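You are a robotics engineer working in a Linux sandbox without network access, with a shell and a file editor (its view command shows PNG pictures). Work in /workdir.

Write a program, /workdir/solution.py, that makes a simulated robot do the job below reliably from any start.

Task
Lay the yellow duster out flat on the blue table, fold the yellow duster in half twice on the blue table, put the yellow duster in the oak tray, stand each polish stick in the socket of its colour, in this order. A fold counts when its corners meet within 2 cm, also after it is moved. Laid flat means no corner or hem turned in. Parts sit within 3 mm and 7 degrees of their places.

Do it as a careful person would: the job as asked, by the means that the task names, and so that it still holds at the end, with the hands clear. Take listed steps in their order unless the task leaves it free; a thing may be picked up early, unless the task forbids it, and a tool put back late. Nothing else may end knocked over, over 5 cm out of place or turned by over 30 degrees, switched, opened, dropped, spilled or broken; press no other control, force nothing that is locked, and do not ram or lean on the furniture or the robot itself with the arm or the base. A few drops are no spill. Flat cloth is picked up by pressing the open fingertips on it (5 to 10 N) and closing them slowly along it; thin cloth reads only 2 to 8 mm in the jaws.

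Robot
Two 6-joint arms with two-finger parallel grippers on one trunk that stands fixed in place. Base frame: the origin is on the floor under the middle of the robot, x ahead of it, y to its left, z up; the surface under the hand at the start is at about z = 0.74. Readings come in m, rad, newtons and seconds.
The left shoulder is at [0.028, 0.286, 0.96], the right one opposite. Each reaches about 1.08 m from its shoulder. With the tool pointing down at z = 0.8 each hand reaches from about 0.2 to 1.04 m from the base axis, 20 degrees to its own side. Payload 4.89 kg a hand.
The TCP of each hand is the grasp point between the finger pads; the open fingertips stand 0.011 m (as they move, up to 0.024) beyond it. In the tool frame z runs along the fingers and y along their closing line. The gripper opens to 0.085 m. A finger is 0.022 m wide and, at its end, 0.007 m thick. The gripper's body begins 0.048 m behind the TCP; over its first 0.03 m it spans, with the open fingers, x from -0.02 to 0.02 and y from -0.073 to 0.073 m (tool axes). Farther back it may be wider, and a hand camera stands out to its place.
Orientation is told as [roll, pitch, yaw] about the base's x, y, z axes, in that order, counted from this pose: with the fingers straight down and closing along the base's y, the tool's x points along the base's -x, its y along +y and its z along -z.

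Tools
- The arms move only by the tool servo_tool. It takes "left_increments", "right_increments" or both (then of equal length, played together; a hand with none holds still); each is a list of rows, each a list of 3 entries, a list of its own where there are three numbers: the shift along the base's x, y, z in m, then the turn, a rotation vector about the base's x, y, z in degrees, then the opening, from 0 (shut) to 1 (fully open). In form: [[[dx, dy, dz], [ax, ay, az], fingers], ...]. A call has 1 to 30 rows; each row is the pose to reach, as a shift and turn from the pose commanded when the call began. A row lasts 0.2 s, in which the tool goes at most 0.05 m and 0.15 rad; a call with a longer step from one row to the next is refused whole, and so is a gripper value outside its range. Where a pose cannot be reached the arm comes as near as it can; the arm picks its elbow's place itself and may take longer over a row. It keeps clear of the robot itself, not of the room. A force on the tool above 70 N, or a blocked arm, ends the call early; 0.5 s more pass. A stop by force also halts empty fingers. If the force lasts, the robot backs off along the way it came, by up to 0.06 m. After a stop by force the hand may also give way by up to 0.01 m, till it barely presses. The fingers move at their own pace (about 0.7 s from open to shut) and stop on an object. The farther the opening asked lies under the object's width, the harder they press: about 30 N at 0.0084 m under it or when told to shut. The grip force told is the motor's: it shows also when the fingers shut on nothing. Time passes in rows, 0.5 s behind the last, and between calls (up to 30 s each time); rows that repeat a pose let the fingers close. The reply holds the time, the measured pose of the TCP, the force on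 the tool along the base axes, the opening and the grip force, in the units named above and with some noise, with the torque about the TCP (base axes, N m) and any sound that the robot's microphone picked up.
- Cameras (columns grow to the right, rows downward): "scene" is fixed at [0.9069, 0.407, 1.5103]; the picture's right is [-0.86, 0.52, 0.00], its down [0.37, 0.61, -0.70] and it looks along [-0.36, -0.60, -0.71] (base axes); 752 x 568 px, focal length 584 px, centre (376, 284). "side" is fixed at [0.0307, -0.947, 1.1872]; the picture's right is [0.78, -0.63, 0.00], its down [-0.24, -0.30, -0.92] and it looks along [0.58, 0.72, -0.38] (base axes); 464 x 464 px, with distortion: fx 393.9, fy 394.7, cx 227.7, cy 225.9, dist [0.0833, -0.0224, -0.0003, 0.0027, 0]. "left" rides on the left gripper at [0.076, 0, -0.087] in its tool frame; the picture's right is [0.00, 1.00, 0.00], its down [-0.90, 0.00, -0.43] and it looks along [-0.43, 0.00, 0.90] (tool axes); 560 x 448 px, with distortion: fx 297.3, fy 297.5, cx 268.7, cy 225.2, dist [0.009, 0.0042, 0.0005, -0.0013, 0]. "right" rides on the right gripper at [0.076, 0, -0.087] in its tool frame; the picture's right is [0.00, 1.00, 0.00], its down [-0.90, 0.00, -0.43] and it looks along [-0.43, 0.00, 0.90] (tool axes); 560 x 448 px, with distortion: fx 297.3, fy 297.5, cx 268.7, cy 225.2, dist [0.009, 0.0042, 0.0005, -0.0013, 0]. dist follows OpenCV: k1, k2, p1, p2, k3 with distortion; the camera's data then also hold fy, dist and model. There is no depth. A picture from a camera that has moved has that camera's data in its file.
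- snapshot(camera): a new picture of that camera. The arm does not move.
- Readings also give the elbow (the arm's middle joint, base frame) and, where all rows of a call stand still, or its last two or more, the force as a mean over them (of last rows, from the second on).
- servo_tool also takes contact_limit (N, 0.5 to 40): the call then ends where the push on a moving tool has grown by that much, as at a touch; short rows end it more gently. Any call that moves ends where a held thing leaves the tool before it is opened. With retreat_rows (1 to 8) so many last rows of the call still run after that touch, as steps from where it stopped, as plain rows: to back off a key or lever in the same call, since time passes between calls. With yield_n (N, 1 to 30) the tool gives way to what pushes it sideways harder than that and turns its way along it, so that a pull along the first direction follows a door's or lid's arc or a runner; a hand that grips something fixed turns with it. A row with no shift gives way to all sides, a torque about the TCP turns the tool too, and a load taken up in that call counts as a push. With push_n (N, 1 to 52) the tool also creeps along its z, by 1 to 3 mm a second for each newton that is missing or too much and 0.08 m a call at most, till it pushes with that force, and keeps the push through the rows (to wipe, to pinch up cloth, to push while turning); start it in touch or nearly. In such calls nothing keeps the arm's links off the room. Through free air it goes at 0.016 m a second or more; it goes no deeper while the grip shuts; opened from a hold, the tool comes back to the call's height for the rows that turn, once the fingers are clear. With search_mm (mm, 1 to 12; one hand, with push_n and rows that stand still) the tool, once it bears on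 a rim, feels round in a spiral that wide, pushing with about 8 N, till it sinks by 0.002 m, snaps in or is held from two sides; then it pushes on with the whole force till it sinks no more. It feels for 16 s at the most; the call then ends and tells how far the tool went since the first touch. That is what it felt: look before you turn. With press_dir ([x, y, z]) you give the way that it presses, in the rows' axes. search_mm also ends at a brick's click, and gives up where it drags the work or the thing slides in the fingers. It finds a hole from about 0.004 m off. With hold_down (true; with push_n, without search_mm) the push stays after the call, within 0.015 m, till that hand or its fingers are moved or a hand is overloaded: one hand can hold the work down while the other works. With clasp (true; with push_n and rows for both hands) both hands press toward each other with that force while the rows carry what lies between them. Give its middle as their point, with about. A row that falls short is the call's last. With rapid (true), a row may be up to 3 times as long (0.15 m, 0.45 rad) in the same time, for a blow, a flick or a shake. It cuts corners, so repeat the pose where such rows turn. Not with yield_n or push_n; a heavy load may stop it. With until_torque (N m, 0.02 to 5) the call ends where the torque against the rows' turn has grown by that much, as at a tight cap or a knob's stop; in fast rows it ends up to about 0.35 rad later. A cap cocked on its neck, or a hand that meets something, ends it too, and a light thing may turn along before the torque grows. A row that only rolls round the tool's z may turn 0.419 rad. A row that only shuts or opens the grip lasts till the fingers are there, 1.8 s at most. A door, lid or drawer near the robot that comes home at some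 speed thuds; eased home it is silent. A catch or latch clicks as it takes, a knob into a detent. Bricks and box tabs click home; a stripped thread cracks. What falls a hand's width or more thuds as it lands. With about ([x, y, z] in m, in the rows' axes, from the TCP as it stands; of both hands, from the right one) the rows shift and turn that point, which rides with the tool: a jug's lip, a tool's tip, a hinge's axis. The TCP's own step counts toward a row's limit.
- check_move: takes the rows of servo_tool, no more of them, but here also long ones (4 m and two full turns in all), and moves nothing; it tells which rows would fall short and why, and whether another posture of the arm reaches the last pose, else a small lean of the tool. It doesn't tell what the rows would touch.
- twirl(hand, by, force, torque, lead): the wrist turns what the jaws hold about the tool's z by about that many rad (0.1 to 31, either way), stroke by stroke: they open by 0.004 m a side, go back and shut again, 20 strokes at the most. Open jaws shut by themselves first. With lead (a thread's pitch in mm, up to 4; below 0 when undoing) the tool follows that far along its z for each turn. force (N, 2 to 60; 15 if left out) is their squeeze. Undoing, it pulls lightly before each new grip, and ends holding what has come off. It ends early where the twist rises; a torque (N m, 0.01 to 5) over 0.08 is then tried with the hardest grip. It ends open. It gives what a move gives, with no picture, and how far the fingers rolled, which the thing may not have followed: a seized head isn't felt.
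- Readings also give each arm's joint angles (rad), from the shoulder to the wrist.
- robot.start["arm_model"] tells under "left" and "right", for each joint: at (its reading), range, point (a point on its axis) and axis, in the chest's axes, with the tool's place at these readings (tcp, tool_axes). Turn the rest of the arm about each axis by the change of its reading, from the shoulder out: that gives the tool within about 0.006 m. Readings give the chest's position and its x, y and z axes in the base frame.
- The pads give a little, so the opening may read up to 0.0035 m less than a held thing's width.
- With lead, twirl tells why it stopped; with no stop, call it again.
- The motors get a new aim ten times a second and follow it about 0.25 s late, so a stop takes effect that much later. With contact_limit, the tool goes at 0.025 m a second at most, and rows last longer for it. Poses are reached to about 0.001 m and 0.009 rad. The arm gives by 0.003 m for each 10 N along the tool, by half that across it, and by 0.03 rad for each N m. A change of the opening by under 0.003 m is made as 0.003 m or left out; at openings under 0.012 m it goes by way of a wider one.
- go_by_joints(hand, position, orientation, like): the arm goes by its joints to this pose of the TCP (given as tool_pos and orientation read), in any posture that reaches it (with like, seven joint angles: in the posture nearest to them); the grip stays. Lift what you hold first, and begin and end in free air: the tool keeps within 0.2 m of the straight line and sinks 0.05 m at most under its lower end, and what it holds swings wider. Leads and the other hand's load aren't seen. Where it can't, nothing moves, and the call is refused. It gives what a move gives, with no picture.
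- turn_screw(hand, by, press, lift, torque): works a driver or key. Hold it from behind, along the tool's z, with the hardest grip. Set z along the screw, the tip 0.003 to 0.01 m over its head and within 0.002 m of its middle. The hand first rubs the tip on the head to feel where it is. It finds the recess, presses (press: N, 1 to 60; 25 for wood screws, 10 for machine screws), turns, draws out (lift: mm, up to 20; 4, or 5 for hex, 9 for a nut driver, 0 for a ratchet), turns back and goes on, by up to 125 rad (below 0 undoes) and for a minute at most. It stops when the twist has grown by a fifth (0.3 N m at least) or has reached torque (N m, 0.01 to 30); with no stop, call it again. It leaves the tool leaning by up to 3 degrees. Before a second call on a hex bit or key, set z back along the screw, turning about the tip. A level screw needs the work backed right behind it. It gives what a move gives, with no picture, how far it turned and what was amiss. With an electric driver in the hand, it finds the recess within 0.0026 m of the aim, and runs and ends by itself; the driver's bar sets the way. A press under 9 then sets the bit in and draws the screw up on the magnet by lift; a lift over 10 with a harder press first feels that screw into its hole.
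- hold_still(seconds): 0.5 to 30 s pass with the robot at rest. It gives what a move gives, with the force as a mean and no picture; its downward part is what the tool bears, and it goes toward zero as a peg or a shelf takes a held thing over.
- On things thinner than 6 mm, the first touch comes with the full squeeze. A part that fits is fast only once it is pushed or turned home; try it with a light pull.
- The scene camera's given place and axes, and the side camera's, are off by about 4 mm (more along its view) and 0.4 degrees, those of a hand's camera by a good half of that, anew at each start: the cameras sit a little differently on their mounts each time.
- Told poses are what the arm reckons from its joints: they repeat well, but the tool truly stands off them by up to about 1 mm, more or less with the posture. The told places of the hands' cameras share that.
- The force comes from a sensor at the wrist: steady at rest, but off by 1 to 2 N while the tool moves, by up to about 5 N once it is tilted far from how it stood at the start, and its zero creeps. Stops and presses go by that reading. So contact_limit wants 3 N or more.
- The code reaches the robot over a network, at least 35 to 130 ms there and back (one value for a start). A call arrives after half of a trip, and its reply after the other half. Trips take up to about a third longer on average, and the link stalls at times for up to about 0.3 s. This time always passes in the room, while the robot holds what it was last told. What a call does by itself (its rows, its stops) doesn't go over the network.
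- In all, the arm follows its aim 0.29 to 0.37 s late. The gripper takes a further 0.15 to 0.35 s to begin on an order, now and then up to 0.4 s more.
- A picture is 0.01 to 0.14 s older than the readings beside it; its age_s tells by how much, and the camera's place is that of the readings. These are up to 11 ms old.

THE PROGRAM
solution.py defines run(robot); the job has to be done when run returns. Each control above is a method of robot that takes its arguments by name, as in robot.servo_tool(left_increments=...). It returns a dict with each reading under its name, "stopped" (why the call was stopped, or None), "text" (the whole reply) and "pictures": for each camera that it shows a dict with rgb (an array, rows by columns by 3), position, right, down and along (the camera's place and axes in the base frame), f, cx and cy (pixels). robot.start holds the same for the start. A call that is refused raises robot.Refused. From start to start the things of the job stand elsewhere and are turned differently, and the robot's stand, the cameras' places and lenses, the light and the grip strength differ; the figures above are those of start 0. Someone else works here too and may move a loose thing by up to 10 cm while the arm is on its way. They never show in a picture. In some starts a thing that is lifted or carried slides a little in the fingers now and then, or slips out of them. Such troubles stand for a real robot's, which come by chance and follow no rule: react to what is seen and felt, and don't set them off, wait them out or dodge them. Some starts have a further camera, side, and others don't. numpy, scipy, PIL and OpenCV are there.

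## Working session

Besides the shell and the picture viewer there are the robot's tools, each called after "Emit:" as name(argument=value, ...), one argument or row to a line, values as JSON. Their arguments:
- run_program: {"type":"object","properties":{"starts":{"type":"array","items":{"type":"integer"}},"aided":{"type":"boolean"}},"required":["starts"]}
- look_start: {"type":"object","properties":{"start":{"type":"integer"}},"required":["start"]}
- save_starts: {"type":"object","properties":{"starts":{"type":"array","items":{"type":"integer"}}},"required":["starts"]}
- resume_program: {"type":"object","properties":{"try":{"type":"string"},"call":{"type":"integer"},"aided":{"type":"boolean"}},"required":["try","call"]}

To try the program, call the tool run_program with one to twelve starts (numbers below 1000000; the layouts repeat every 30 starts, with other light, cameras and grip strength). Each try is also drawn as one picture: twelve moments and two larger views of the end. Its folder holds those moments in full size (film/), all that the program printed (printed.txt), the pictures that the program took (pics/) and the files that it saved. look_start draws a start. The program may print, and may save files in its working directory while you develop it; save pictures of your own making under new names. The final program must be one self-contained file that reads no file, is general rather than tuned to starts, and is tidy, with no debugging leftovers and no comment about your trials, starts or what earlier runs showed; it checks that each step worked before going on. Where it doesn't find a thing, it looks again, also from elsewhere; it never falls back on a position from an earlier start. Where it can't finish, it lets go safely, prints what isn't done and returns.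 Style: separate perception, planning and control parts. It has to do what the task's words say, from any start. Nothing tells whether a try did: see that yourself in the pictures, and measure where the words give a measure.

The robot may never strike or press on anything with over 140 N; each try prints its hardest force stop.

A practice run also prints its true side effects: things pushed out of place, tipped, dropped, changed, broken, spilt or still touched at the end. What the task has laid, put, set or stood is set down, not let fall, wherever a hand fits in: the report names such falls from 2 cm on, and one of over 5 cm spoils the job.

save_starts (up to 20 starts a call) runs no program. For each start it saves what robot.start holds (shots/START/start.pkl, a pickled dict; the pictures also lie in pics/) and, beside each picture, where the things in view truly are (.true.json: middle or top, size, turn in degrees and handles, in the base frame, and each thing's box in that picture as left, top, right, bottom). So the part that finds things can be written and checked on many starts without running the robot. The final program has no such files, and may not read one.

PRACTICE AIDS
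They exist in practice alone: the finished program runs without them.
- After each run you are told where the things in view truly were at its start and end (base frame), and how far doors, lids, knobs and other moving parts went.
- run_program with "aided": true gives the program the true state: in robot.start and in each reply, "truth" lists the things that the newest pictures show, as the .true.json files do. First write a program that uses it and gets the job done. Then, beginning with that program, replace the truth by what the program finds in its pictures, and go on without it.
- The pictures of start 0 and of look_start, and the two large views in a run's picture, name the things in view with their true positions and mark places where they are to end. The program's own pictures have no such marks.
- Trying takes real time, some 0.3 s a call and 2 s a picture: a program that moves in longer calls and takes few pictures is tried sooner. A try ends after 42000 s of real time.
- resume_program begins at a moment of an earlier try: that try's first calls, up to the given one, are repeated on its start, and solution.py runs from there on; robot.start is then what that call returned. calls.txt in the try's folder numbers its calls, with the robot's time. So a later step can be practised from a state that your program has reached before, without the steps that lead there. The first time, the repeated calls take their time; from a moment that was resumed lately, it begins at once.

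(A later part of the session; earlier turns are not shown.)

Emit:
run_program(
  starts=[471,474,475,476,477,478,479,480,482,487,489,501],
)

```text
start 471: the program ran to its end; ended at 628 s after 306 calls; force stops 0; side effects: none; picture: runs/095_start471/film.png
truly, at the start (base frame, m): yellow duster middle [0.456, 0.145, 0.758], its own corners [[0.505, 0.198, 0.741], [0.517, 0.066, 0.741], [0.404, 0.154, 0.772], [0.429, 0.22, 0.741]], 35% lying open; blue table top [0.698, -0.105, 0.74], turned -90.0 degrees; duster tray top [0.524, -0.312, 0.745], turned -98.0 degrees; red polish stick middle [0.776, -0.013, 0.77], turned -79.0 degrees; white polish stick middle [0.578, -0.034, 0.77], turned -114.0 degrees; green polish stick middle [0.832, 0.256, 0.77], turned 6.0 degrees; blue polish stick middle [0.702, 0.341, 0.77], turned -57.0 degrees; oak tray middle [0.524, -0.312, 0.754], turned -98.0 degrees; polish stick stand middle [0.688, -0.395, 0.754], turned -90.0 degrees
truly, at the end (base frame, m): yellow duster middle [0.52, -0.311, 0.749], its own corners [[0.463, -0.229, 0.748], [0.464, -0.233, 0.746], [0.464, -0.233, 0.75], [0.466, -0.228, 0.748]], 27% lying open; blue table top [0.698, -0.105, 0.74], turned -90.0 degrees; duster tray top [0.524, -0.312, 0.745], turned -98.0 degrees; red polish stick middle [0.688, -0.322, 0.778], turned -79.0 degrees; white polish stick middle [0.688, -0.371, 0.778], turned -115.0 degrees; green polish stick middle [0.688, -0.419, 0.778], turned 7.0 degrees; blue polish stick middle [0.688, -0.468, 0.778], turned -57.0 degrees; oak tray middle [0.524, -0.312, 0.754], turned -98.0 degrees
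Done: the duster is folded and in the tray, and the sticks stand in their sockets.

start 474: the program ran to its end; ended at 567 s after 286 calls; force stops 0; side effects: none; picture: runs/095_start474/film.png
truly, at the start (base frame, m): yellow duster middle [0.436, 0.198, 0.759], its own corners [[0.476, 0.247, 0.746], [0.463, 0.109, 0.741], [0.401, 0.219, 0.772], [0.432, 0.293, 0.741]], 31% lying open; blue table top [0.648, -0.105, 0.74], turned -90.0 degrees; duster tray top [0.446, -0.379, 0.745], turned -100.0 degrees; red polish stick middle [0.488, -0.026, 0.77], turned 156.0 degrees; white polish stick middle [0.744, 0.093, 0.77], turned -131.0 degrees; green polish stick middle [0.567, 0.374, 0.77], turned 115.0 degrees; blue polish stick middle [0.763, -0.038, 0.77], turned -125.0 degrees; oak tray middle [0.446, -0.379, 0.754], turned -100.0 degrees; polish stick stand middle [0.638, -0.395, 0.754], turned -90.0 degrees
truly, at the end (base frame, m): yellow duster middle [0.449, -0.382, 0.749], its own corners [[0.4, -0.298, 0.747], [0.397, -0.298, 0.748], [0.395, -0.306, 0.752], [0.394, -0.302, 0.746]], 27% lying open; blue table top [0.648, -0.105, 0.74], turned -90.0 degrees; duster tray top [0.446, -0.379, 0.745], turned -100.0 degrees; red polish stick middle [0.638, -0.323, 0.778], turned 156.0 degrees; white polish stick middle [0.638, -0.371, 0.778], turned -131.0 degrees; green polish stick middle [0.638, -0.418, 0.778], turned 116.0 degrees; blue polish stick middle [0.639, -0.466, 0.778], turned -125.0 degrees; oak tray middle [0.446, -0.379, 0.754], turned -100.0 degrees; polish stick stand middle [0.638, -0.395, 0.754], turned -90.0 degrees
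Done: the duster is folded and in the tray, and the sticks stand in their sockets.

start 475: the program ran to its end; ended at 782 s after 368 calls; force stops 0; side effects: none; picture: runs/095_start475/film.png
truly, at the start (base frame, m): yellow duster middle [0.507, 0.191, 0.759], its own corners [[0.554, 0.25, 0.741], [0.558, 0.11, 0.741], [0.468, 0.203, 0.781], [0.478, 0.275, 0.741]], 33% lying open; blue table top [0.748, -0.105, 0.74], turned -90.0 degrees; duster tray top [0.526, -0.379, 0.745], turned -90.0 degrees; red polish stick middle [0.78, 0.041, 0.77], turned -174.0 degrees; white polish stick middle [0.852, 0.103, 0.77], turned 71.0 degrees; green polish stick middle [0.715, 0.294, 0.77], turned -104.0 degrees; blue polish stick middle [0.771, 0.143, 0.77], turned -19.0 degrees; polish stick stand middle [0.738, -0.395, 0.754], turned -90.0 degrees; oak tray middle [0.526, -0.379, 0.754], turned -90.0 degrees
truly, at the end (base frame, m): yellow duster middle [0.523, -0.38, 0.749], its own corners [[0.462, -0.304, 0.747], [0.461, -0.31, 0.746], [0.454, -0.312, 0.75], [0.458, -0.305, 0.748]], 27% lying open; blue table top [0.748, -0.105, 0.74], turned -90.0 degrees; duster tray top [0.526, -0.379, 0.745], turned -90.0 degrees; red polish stick middle [0.738, -0.323, 0.778], turned -171.0 degrees; white polish stick middle [0.738, -0.371, 0.778], turned 77.0 degrees; green polish stick middle [0.738, -0.42, 0.778], turned -104.0 degrees; blue polish stick middle [0.738, -0.468, 0.778], turned -16.0 degrees; oak tray middle [0.526, -0.379, 0.754], turned -90.0 degrees
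A stick slipped out of the fingers; it is looked for and taken again.
Done: the duster is folded and in the tray, and the sticks stand in their sockets.

start 476: the program ran to its end; ended at 1299 s after 528 calls; force stops 0; side effects: none; picture: runs/095_start476/film.png
truly, at the start (base frame, m): yellow duster middle [0.529, 0.141, 0.762], its own corners [[0.578, 0.195, 0.741], [0.581, 0.065, 0.741], [0.497, 0.146, 0.799], [0.495, 0.211, 0.741]], 28% lying open; blue table top [0.748, -0.155, 0.74], turned -90.0 degrees; duster tray top [0.561, -0.339, 0.745], turned -97.0 degrees; red polish stick middle [0.69, -0.042, 0.77], turned -3.0 degrees; white polish stick middle [0.805, 0.134, 0.77], turned 132.0 degrees; green polish stick middle [0.972, -0.088, 0.77], turned 178.0 degrees; blue polish stick middle [0.76, 0.004, 0.77], turned 15.0 degrees; oak tray middle [0.561, -0.339, 0.754], turned -97.0 degrees; polish stick stand middle [0.738, -0.445, 0.754], turned -90.0 degrees
truly, at the end (base frame, m): yellow duster middle [0.556, -0.345, 0.749], its own corners [[0.5, -0.264, 0.748], [0.499, -0.268, 0.746], [0.499, -0.269, 0.751], [0.502, -0.262, 0.749]], 26% lying open; blue table top [0.748, -0.155, 0.74], turned -90.0 degrees; duster tray top [0.561, -0.339, 0.745], turned -97.0 degrees; red polish stick middle [0.738, -0.373, 0.778], turned -4.0 degrees; white polish stick middle [0.738, -0.422, 0.778], turned 131.0 degrees; green polish stick middle [0.738, -0.469, 0.778], turned 177.0 degrees; blue polish stick middle [0.739, -0.517, 0.778], turned 14.0 degrees; oak tray middle [0.561, -0.339, 0.754], turned -97.0 degrees
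The duster did not come out truly folded.
Done: the duster is folded and in the tray, and the sticks stand in their sockets.

start 477: the program ran to its end; ended at 906 s after 402 calls; force stops 0; side effects: none; picture: runs/095_start477/film.png
truly, at the start (base frame, m): yellow duster middle [0.535, 0.213, 0.758], its own corners [[0.603, 0.257, 0.745], [0.553, 0.104, 0.741], [0.501, 0.212, 0.791], [0.499, 0.295, 0.741]], 33% lying open; blue table top [0.698, -0.105, 0.74], turned -90.0 degrees; duster tray top [0.525, -0.44, 0.745], turned -83.0 degrees; red polish stick middle [0.718, 0.099, 0.77], turned 61.0 degrees; white polish stick middle [0.795, 0.0, 0.77], turned -163.0 degrees; green polish stick middle [0.818, 0.249, 0.77], turned 142.0 degrees; blue polish stick middle [0.637, 0.27, 0.77], turned -34.0 degrees; oak tray middle [0.525, -0.44, 0.754], turned -83.0 degrees; polish stick stand middle [0.688, -0.395, 0.754], turned -90.0 degrees
truly, at the end (base frame, m): yellow duster middle [0.524, -0.445, 0.749], its own corners [[0.452, -0.38, 0.748], [0.448, -0.386, 0.746], [0.454, -0.384, 0.755], [0.452, -0.377, 0.75]], 27% lying open; blue table top [0.698, -0.105, 0.74], turned -90.0 degrees; duster tray top [0.525, -0.44, 0.745], turned -83.0 degrees; red polish stick middle [0.689, -0.323, 0.778], turned 60.0 degrees; white polish stick middle [0.688, -0.371, 0.778], turned -123.0 degrees; green polish stick middle [0.689, -0.42, 0.778], turned 145.0 degrees; blue polish stick middle [0.688, -0.468, 0.778], turned -34.0 degrees; oak tray middle [0.525, -0.44, 0.754], turned -83.0 degrees
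A stick slipped out of the fingers; it is looked for and taken again.
Done: the duster is folded and in the tray, and the sticks stand in their sockets.

start 478: the program ran to its end; ended at 1938 s after 778 calls; force stops 0; side effects: none; picture: runs/095_start478/film.png
truly, at the start (base frame, m): yellow duster middle [0.633, 0.122, 0.758], its own corners [[0.694, 0.174, 0.741], [0.7, 0.04, 0.741], [0.572, 0.111, 0.781], [0.598, 0.17, 0.741]], 34% lying open; blue table top [0.848, -0.155, 0.74], turned -90.0 degrees; duster tray top [0.636, -0.372, 0.745], turned -89.0 degrees; red polish stick middle [0.863, 0.199, 0.77], turned 41.0 degrees; white polish stick middle [0.746, -0.032, 0.77], turned -109.0 degrees; green polish stick middle [0.81, 0.312, 0.77], turned 68.0 degrees; blue polish stick middle [0.97, -0.09, 0.77], turned -96.0 degrees; oak tray middle [0.636, -0.372, 0.754], turned -89.0 degrees; polish stick stand middle [0.838, -0.445, 0.754], turned -90.0 degrees
truly, at the end (base frame, m): yellow duster middle [0.626, -0.37, 0.751], its own corners [[0.559, -0.299, 0.748], [0.565, -0.302, 0.746], [0.555, -0.305, 0.754], [0.556, -0.299, 0.749]], 26% lying open; blue table top [0.848, -0.155, 0.74], turned -90.0 degrees; duster tray top [0.636, -0.372, 0.745], turned -89.0 degrees; red polish stick middle [0.838, -0.373, 0.778], turned 42.0 degrees; white polish stick middle [0.838, -0.422, 0.778], turned -103.0 degrees; green polish stick middle [0.838, -0.469, 0.778], turned 69.0 degrees; blue polish stick middle [0.838, -0.517, 0.778], turned -98.0 degrees; oak tray middle [0.636, -0.372, 0.754], turned -89.0 degrees
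The duster did not come out truly folded.
The duster did not come out truly folded.
The duster did not come out truly folded.
A stick slipped out of the fingers; it is looked for and taken again.
Done: the duster is folded and in the tray, and the sticks stand in their sockets.

start 479: the program ran to its end; ended at 651 s after 309 calls; force stops 0; side effects: none; picture: runs/095_start479/film.png
truly, at the start (base frame, m): yellow duster middle [0.541, 0.213, 0.761], its own corners [[0.607, 0.247, 0.741], [0.56, 0.114, 0.741], [0.497, 0.223, 0.783], [0.532, 0.286, 0.741]], 31% lying open; blue table top [0.698, -0.005, 0.74], turned -90.0 degrees; duster tray top [0.506, -0.329, 0.745], turned -104.0 degrees; red polish stick middle [0.901, 0.128, 0.77], turned 175.0 degrees; white polish stick middle [0.737, 0.235, 0.77], turned 159.0 degrees; green polish stick middle [0.557, 0.377, 0.77], turned -45.0 degrees; blue polish stick middle [0.759, 0.4, 0.77], turned 103.0 degrees; oak tray middle [0.506, -0.329, 0.754], turned -104.0 degrees; polish stick stand middle [0.688, -0.295, 0.754], turned -90.0 degrees
truly, at the end (base frame, m): yellow duster middle [0.508, -0.333, 0.749], its own corners [[0.464, -0.249, 0.759], [0.466, -0.246, 0.749], [0.459, -0.245, 0.749], [0.454, -0.252, 0.746]], 27% lying open; blue table top [0.698, -0.005, 0.74], turned -90.0 degrees; duster tray top [0.506, -0.329, 0.745], turned -104.0 degrees; red polish stick middle [0.688, -0.224, 0.778], turned -168.0 degrees; white polish stick middle [0.688, -0.272, 0.778], turned 162.0 degrees; green polish stick middle [0.688, -0.32, 0.778], turned -45.0 degrees; blue polish stick middle [0.688, -0.366, 0.778], turned 101.0 degrees; oak tray middle [0.506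, -0.329, 0.754], turned -104.0 degrees
Done: the duster is folded and in the tray, and the sticks stand in their sockets.

start 480: the program ran to its end; ended at 567 s after 278 calls; force stops 0; side effects: none; picture: runs/095_start480/film.png
truly, at the start (base frame, m): yellow duster middle [0.487, -0.053, 0.76], its own corners [[0.517, 0.044, 0.742], [0.574, -0.115, 0.741], [0.405, -0.068, 0.77], [0.454, 0.042, 0.741]], 35% lying open; blue table top [0.698, -0.255, 0.74], turned -90.0 degrees; duster tray top [0.517, -0.585, 0.745], turned -97.0 degrees; red polish stick middle [0.795, 0.106, 0.77], turned 141.0 degrees; white polish stick middle [0.885, -0.004, 0.77], turned 74.0 degrees; green polish stick middle [0.699, 0.087, 0.77], turned -125.0 degrees; blue polish stick middle [0.632, 0.178, 0.77], turned -30.0 degrees; polish stick stand middle [0.688, -0.545, 0.754], turned -90.0 degrees; oak tray middle [0.517, -0.585, 0.754], turned -97.0 degrees
truly, at the end (base frame, m): yellow duster middle [0.516, -0.59, 0.749], its own corners [[0.457, -0.511, 0.757], [0.46, -0.509, 0.751], [0.458, -0.512, 0.747], [0.456, -0.515, 0.746]], 27% lying open; blue table top [0.698, -0.255, 0.74], turned -90.0 degrees; duster tray top [0.517, -0.585, 0.745], turned -97.0 degrees; red polish stick middle [0.688, -0.472, 0.778], turned 141.0 degrees; white polish stick middle [0.688, -0.521, 0.778], turned 74.0 degrees; green polish stick middle [0.689, -0.57, 0.778], turned -124.0 degrees; blue polish stick middle [0.689, -0.617, 0.778], turned -31.0 degrees; oak tray middle [0.517, -0.585, 0.754], turned -97.0 degrees; polish stick stand middle [0.688, -0.545, 0.754], turned -90.0 degrees
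Done: the duster is folded and in the tray, and the sticks stand in their sockets.

start 482: the program ran to its end; ended at 1564 s after 589 calls; force stops 0; side effects: none; picture: runs/095_start482/film.png
truly, at the start (base frame, m): yellow duster middle [0.718, 0.658, 0.768], its own corners [[0.714, 0.7, 0.741], [0.79, 0.6, 0.741], [0.66, 0.626, 0.78], [0.701, 0.708, 0.741]], 22% lying open; blue table top [0.848, 0.345, 0.74], turned -90.0 degrees; duster tray top [0.645, 0.072, 0.745], turned -81.0 degrees; red polish stick middle [0.971, 0.662, 0.77], turned -11.0 degrees; white polish stick middle [0.807, 0.353, 0.77], turned 119.0 degrees; green polish stick middle [0.879, 0.485, 0.77], turned -137.0 degrees; blue polish stick middle [0.76, 0.722, 0.77], turned 41.0 degrees; oak tray middle [0.645, 0.072, 0.754], turned -81.0 degrees; polish stick stand middle [0.838, 0.055, 0.754], turned -90.0 degrees
truly, at the end (base frame, m): yellow duster middle [0.639, 0.069, 0.749], its own corners [[0.558, 0.119, 0.746], [0.564, 0.131, 0.75], [0.56, 0.127, 0.75], [0.56, 0.122, 0.751]], 27% lying open; blue table top [0.848, 0.345, 0.74], turned -90.0 degrees; duster tray top [0.645, 0.072, 0.745], turned -81.0 degrees; red polish stick middle [0.839, 0.127, 0.778], turned -11.0 degrees; white polish stick middle [0.839, 0.079, 0.778], turned 119.0 degrees; green polish stick middle [0.839, 0.031, 0.778], turned -137.0 degrees; blue polish stick middle [0.839, -0.017, 0.778], turned 41.0 degrees
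Done: the duster is folded and in the tray, and the sticks stand in their sockets.

start 487: the program ran to its end; ended at 3332 s after 1323 calls; force stops 0; side effects: none; picture: runs/095_start487/film.png
truly, at the start (base frame, m): yellow duster middle [0.457, -0.038, 0.758], its own corners [[0.504, 0.024, 0.741], [0.554, -0.11, 0.741], [0.399, -0.036, 0.769], [0.425, 0.025, 0.741]], 37% lying open; blue table top [0.698, -0.255, 0.74], turned -90.0 degrees; duster tray top [0.494, -0.584, 0.745], turned -91.0 degrees; red polish stick middle [0.799, 0.127, 0.77], turned -10.0 degrees; white polish stick middle [0.709, 0.073, 0.77], turned 19.0 degrees; green polish stick middle [0.603, -0.162, 0.77], turned -111.0 degrees; blue polish stick middle [0.788, -0.123, 0.77], turned -132.0 degrees; polish stick stand middle [0.688, -0.545, 0.754], turned -90.0 degrees; oak tray middle [0.494, -0.584, 0.754], turned -91.0 degrees
truly, at the end (base frame, m): yellow duster middle [0.489, -0.586, 0.749], its own corners [[0.424, -0.511, 0.747], [0.424, -0.511, 0.749], [0.422, -0.517, 0.752], [0.424, -0.518, 0.746]], 26% lying open; blue table top [0.698, -0.255, 0.74], turned -90.0 degrees; duster tray top [0.494, -0.584, 0.745], turned -91.0 degrees; red polish stick middle [0.688, -0.473, 0.778], turned -11.0 degrees; white polish stick middle [0.688, -0.52, 0.778], turned 18.0 degrees; green polish stick middle [0.689, -0.569, 0.778], turned -111.0 degrees; blue polish stick middle [0.688, -0.616, 0.778], turned -132.0 degrees; oak tray middle [0.494, -0.584, 0.754], turned -91.0 degrees; polish stick stand middle [0.688, -0.545, 0.754], turned -90.0 degrees
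The duster did not come out truly folded.
The duster did not come out truly folded.
The duster did not come out truly folded.
The duster did not come out truly folded.
The duster did not come out truly folded.
The duster did not come out truly folded.
The duster did not come out truly folded.
The duster did not come out truly folded.
Done: the duster is folded and in the tray, and the sticks stand in their sockets.

start 489: the program ran to its end; ended at 701 s after 324 calls; force stops 0; side effects: none; picture: runs/095_start489/film.png
truly, at the start (base frame, m): yellow duster middle [0.514, 0.476, 0.758], its own corners [[0.536, 0.554, 0.754], [0.572, 0.415, 0.741], [0.406, 0.351, 0.741], [0.458, 0.565, 0.741]], 41% lying open; blue table top [0.698, 0.195, 0.74], turned -90.0 degrees; duster tray top [0.509, -0.141, 0.745], turned -100.0 degrees; red polish stick middle [0.852, 0.6, 0.77], turned 2.0 degrees; white polish stick middle [0.744, 0.233, 0.77], turned -39.0 degrees; green polish stick middle [0.81, 0.359, 0.77], turned -38.0 degrees; blue polish stick middle [0.791, 0.465, 0.77], turned -89.0 degrees; polish stick stand middle [0.688, -0.095, 0.754], turned -90.0 degrees; oak tray middle [0.509, -0.141, 0.754], turned -100.0 degrees
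truly, at the end (base frame, m): yellow duster middle [0.508, -0.144, 0.749], its own corners [[0.455, -0.061, 0.747], [0.452, -0.066, 0.746], [0.455, -0.065, 0.75], [0.457, -0.06, 0.748]], 27% lying open; blue table top [0.698, 0.195, 0.74], turned -90.0 degrees; duster tray top [0.509, -0.141, 0.745], turned -100.0 degrees; red polish stick middle [0.688, -0.024, 0.778], turned 33.0 degrees; white polish stick middle [0.688, -0.071, 0.778], turned -39.0 degrees; green polish stick middle [0.688, -0.12, 0.778], turned -36.0 degrees; blue polish stick middle [0.688, -0.168, 0.778], turned -89.0 degrees; lantern plinth middle [0.618, -0.59, 0.808], turned -90.0 degrees
A stick slipped out of the fingers; it is looked for and taken again.
Done: the duster is folded and in the tray, and the sticks stand in their sockets.

start 501: the program ran to its end; ended at 582 s after 288 calls; force stops 0; side effects: none; picture: runs/095_start501/film.png
truly, at the start (base frame, m): yellow duster middle [0.456, 0.145, 0.758], its own corners [[0.505, 0.198, 0.741], [0.517, 0.066, 0.741], [0.404, 0.154, 0.772], [0.429, 0.22, 0.741]], 35% lying open; blue table top [0.698, -0.105, 0.74], turned -90.0 degrees; duster tray top [0.524, -0.312, 0.745], turned -98.0 degrees; red polish stick middle [0.776, -0.013, 0.77], turned -79.0 degrees; white polish stick middle [0.578, -0.034, 0.77], turned -114.0 degrees; green polish stick middle [0.832, 0.256, 0.77], turned 6.0 degrees; blue polish stick middle [0.702, 0.341, 0.77], turned -57.0 degrees; oak tray middle [0.524, -0.312, 0.754], turned -98.0 degrees; polish stick stand middle [0.688, -0.395, 0.754], turned -90.0 degrees
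truly, at the end (base frame, m): yellow duster middle [0.525, -0.318, 0.749], its own corners [[0.472, -0.234, 0.748], [0.473, -0.24, 0.746], [0.469, -0.239, 0.75], [0.475, -0.232, 0.748]], 27% lying open; blue table top [0.698, -0.105, 0.74], turned -90.0 degrees; duster tray top [0.524, -0.312, 0.745], turned -98.0 degrees; red polish stick middle [0.688, -0.323, 0.778], turned -79.0 degrees; white polish stick middle [0.688, -0.37, 0.778], turned -114.0 degrees; green polish stick middle [0.689, -0.419, 0.778], turned 6.0 degrees; blue polish stick middle [0.688, -0.468, 0.778], turned -56.0 degrees; oak tray middle [0.524, -0.312, 0.754], turned -98.0 degrees
Done: the duster is folded and in the tray, and the sticks stand in their sockets.
```

```bash
cd /workdir; ls; cmp solution.py solution_v14.py && echo same; ls runs | tail -15
```

```text
dev
pics
runs
shots
solution.py
solution_v10.py
solution_v11.py
solution_v12.py
solution_v13.py
solution_v14.py
solution_v9.py
src
src_v10
src_v11
src_v12
src_v13
src_v2
src_v3
src_v4
src_v5
src_v6
src_v7
src_v8
src_v9
start0
v
same
094_start471
094_start472
094_start473
095_start471
095_start474
095_start475
095_start476
095_start477
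095_start478
095_start479
095_start480
095_start482
095_start487
095_start489
095_start501
```

```bash
cd /workdir; python3 dev/t50.py 095; cat runs/095_start487/printed.txt | head -80
```

```text
The duster did not come out truly folded.
The duster did not come out truly folded.
The duster did not come out truly folded.
The duster did not come out truly folded.
The duster did not come out truly folded.
The duster did not come out truly folded.
The duster did not come out truly folded.
The duster did not come out truly folded.
Done: the duster is folded and in the tray, and the sticks stand in their sockets.
```

```bash
cd /workdir; ls -la v/stages_095.jpg; cat dev/t46.py; python3 dev/t46.py runs/095_start487; ls runs/095_start487; ls runs/095_start487/pics | wc -l
```

```text
-rw-r--r-- 1 agent agent 535760 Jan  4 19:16 v/stages_095.jpg
# contact sheet of the duster in an unlogged run: t46.py RUNDIR
import sys,glob,json,cv2,numpy as np
exec(''.join(l for f in ('a_head','b_percep','c_plan') for l in open('/workdir/src/%s.py'%f)))
d=sys.argv[1]; n=int(d.split('start')[1])%30
T={t['name']:t for f in glob.glob('shots/%d/pics/*.true.json'%n) for t in json.load(open(f))['things']}
table=box(np.array(T['blue table']['top'][:2])+[.006,0],AHEAD,.668,1.21); tr=T['duster tray']; tray=Tray(np.array(tr['top'][:2]),toward(np.radians(tr['yaw'])))
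sp=table.mean(0)-(.016,.29); lane=plan_lane(table,tray,Stand(sp,LEFTWARD,{})); print(lane); ims=[]
for f in sorted(glob.glob(d+'/pics/*[t].png'),key=lambda f:int(f.split('/')[-1].split('_')[0])):
    p=json.load(open(f[:-3]+'json')); p['rgb']=cv2.imread(f)[...,::-1].copy()
    if p['position'][2]<1.08: continue
    v=View(p,fingers=True); o=find_cloth(v,table,tray)
    if not o or not o.whole: continue
    g=Grid(lane.at(.2),.28,.0033); im=np.uint8(v.on_grid(p['rgb'],g,.003))[...,::-1].copy()
    cv2.putText(im,'%s %.2f%s'%(f.split('/')[-1].split('_')[0],o.cover,' F'*bool(o.cover>.9 and lies_flat(o))),(2,12),0,.45,(255,255,255),1); ims.append(im)
ims+=[ims[0]*0]*(-len(ims)%10); cv2.imwrite('v/a.jpg',np.vstack([np.hstack(ims[i:i+10]) for i in range(0,len(ims),10)]))
Lane(near=np.float64(0.36999999999999994), middle=np.float64(-0.06999999999999951), reach=0.45)
calls.txt
film
film.png
pics
printed.txt
solution.py
442
```

View /workdir/v/stages_095.jpg

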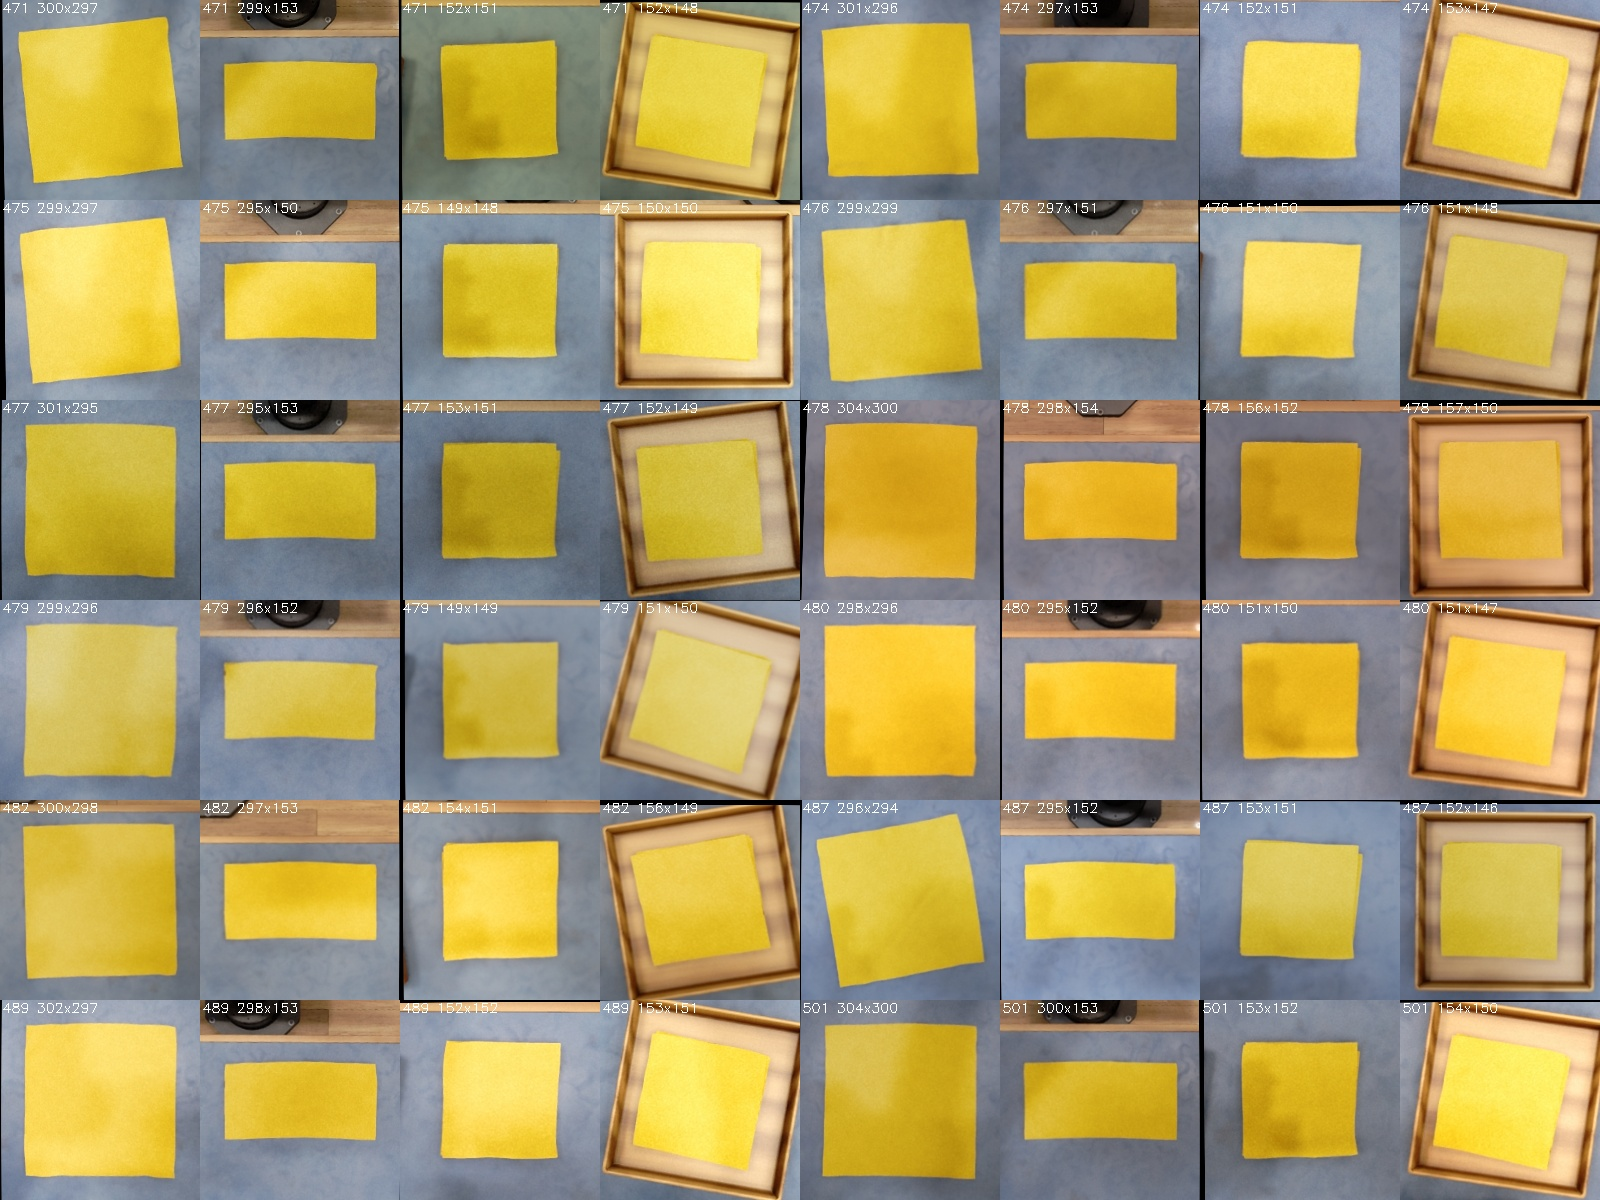

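View /workdir/v/a.jpg

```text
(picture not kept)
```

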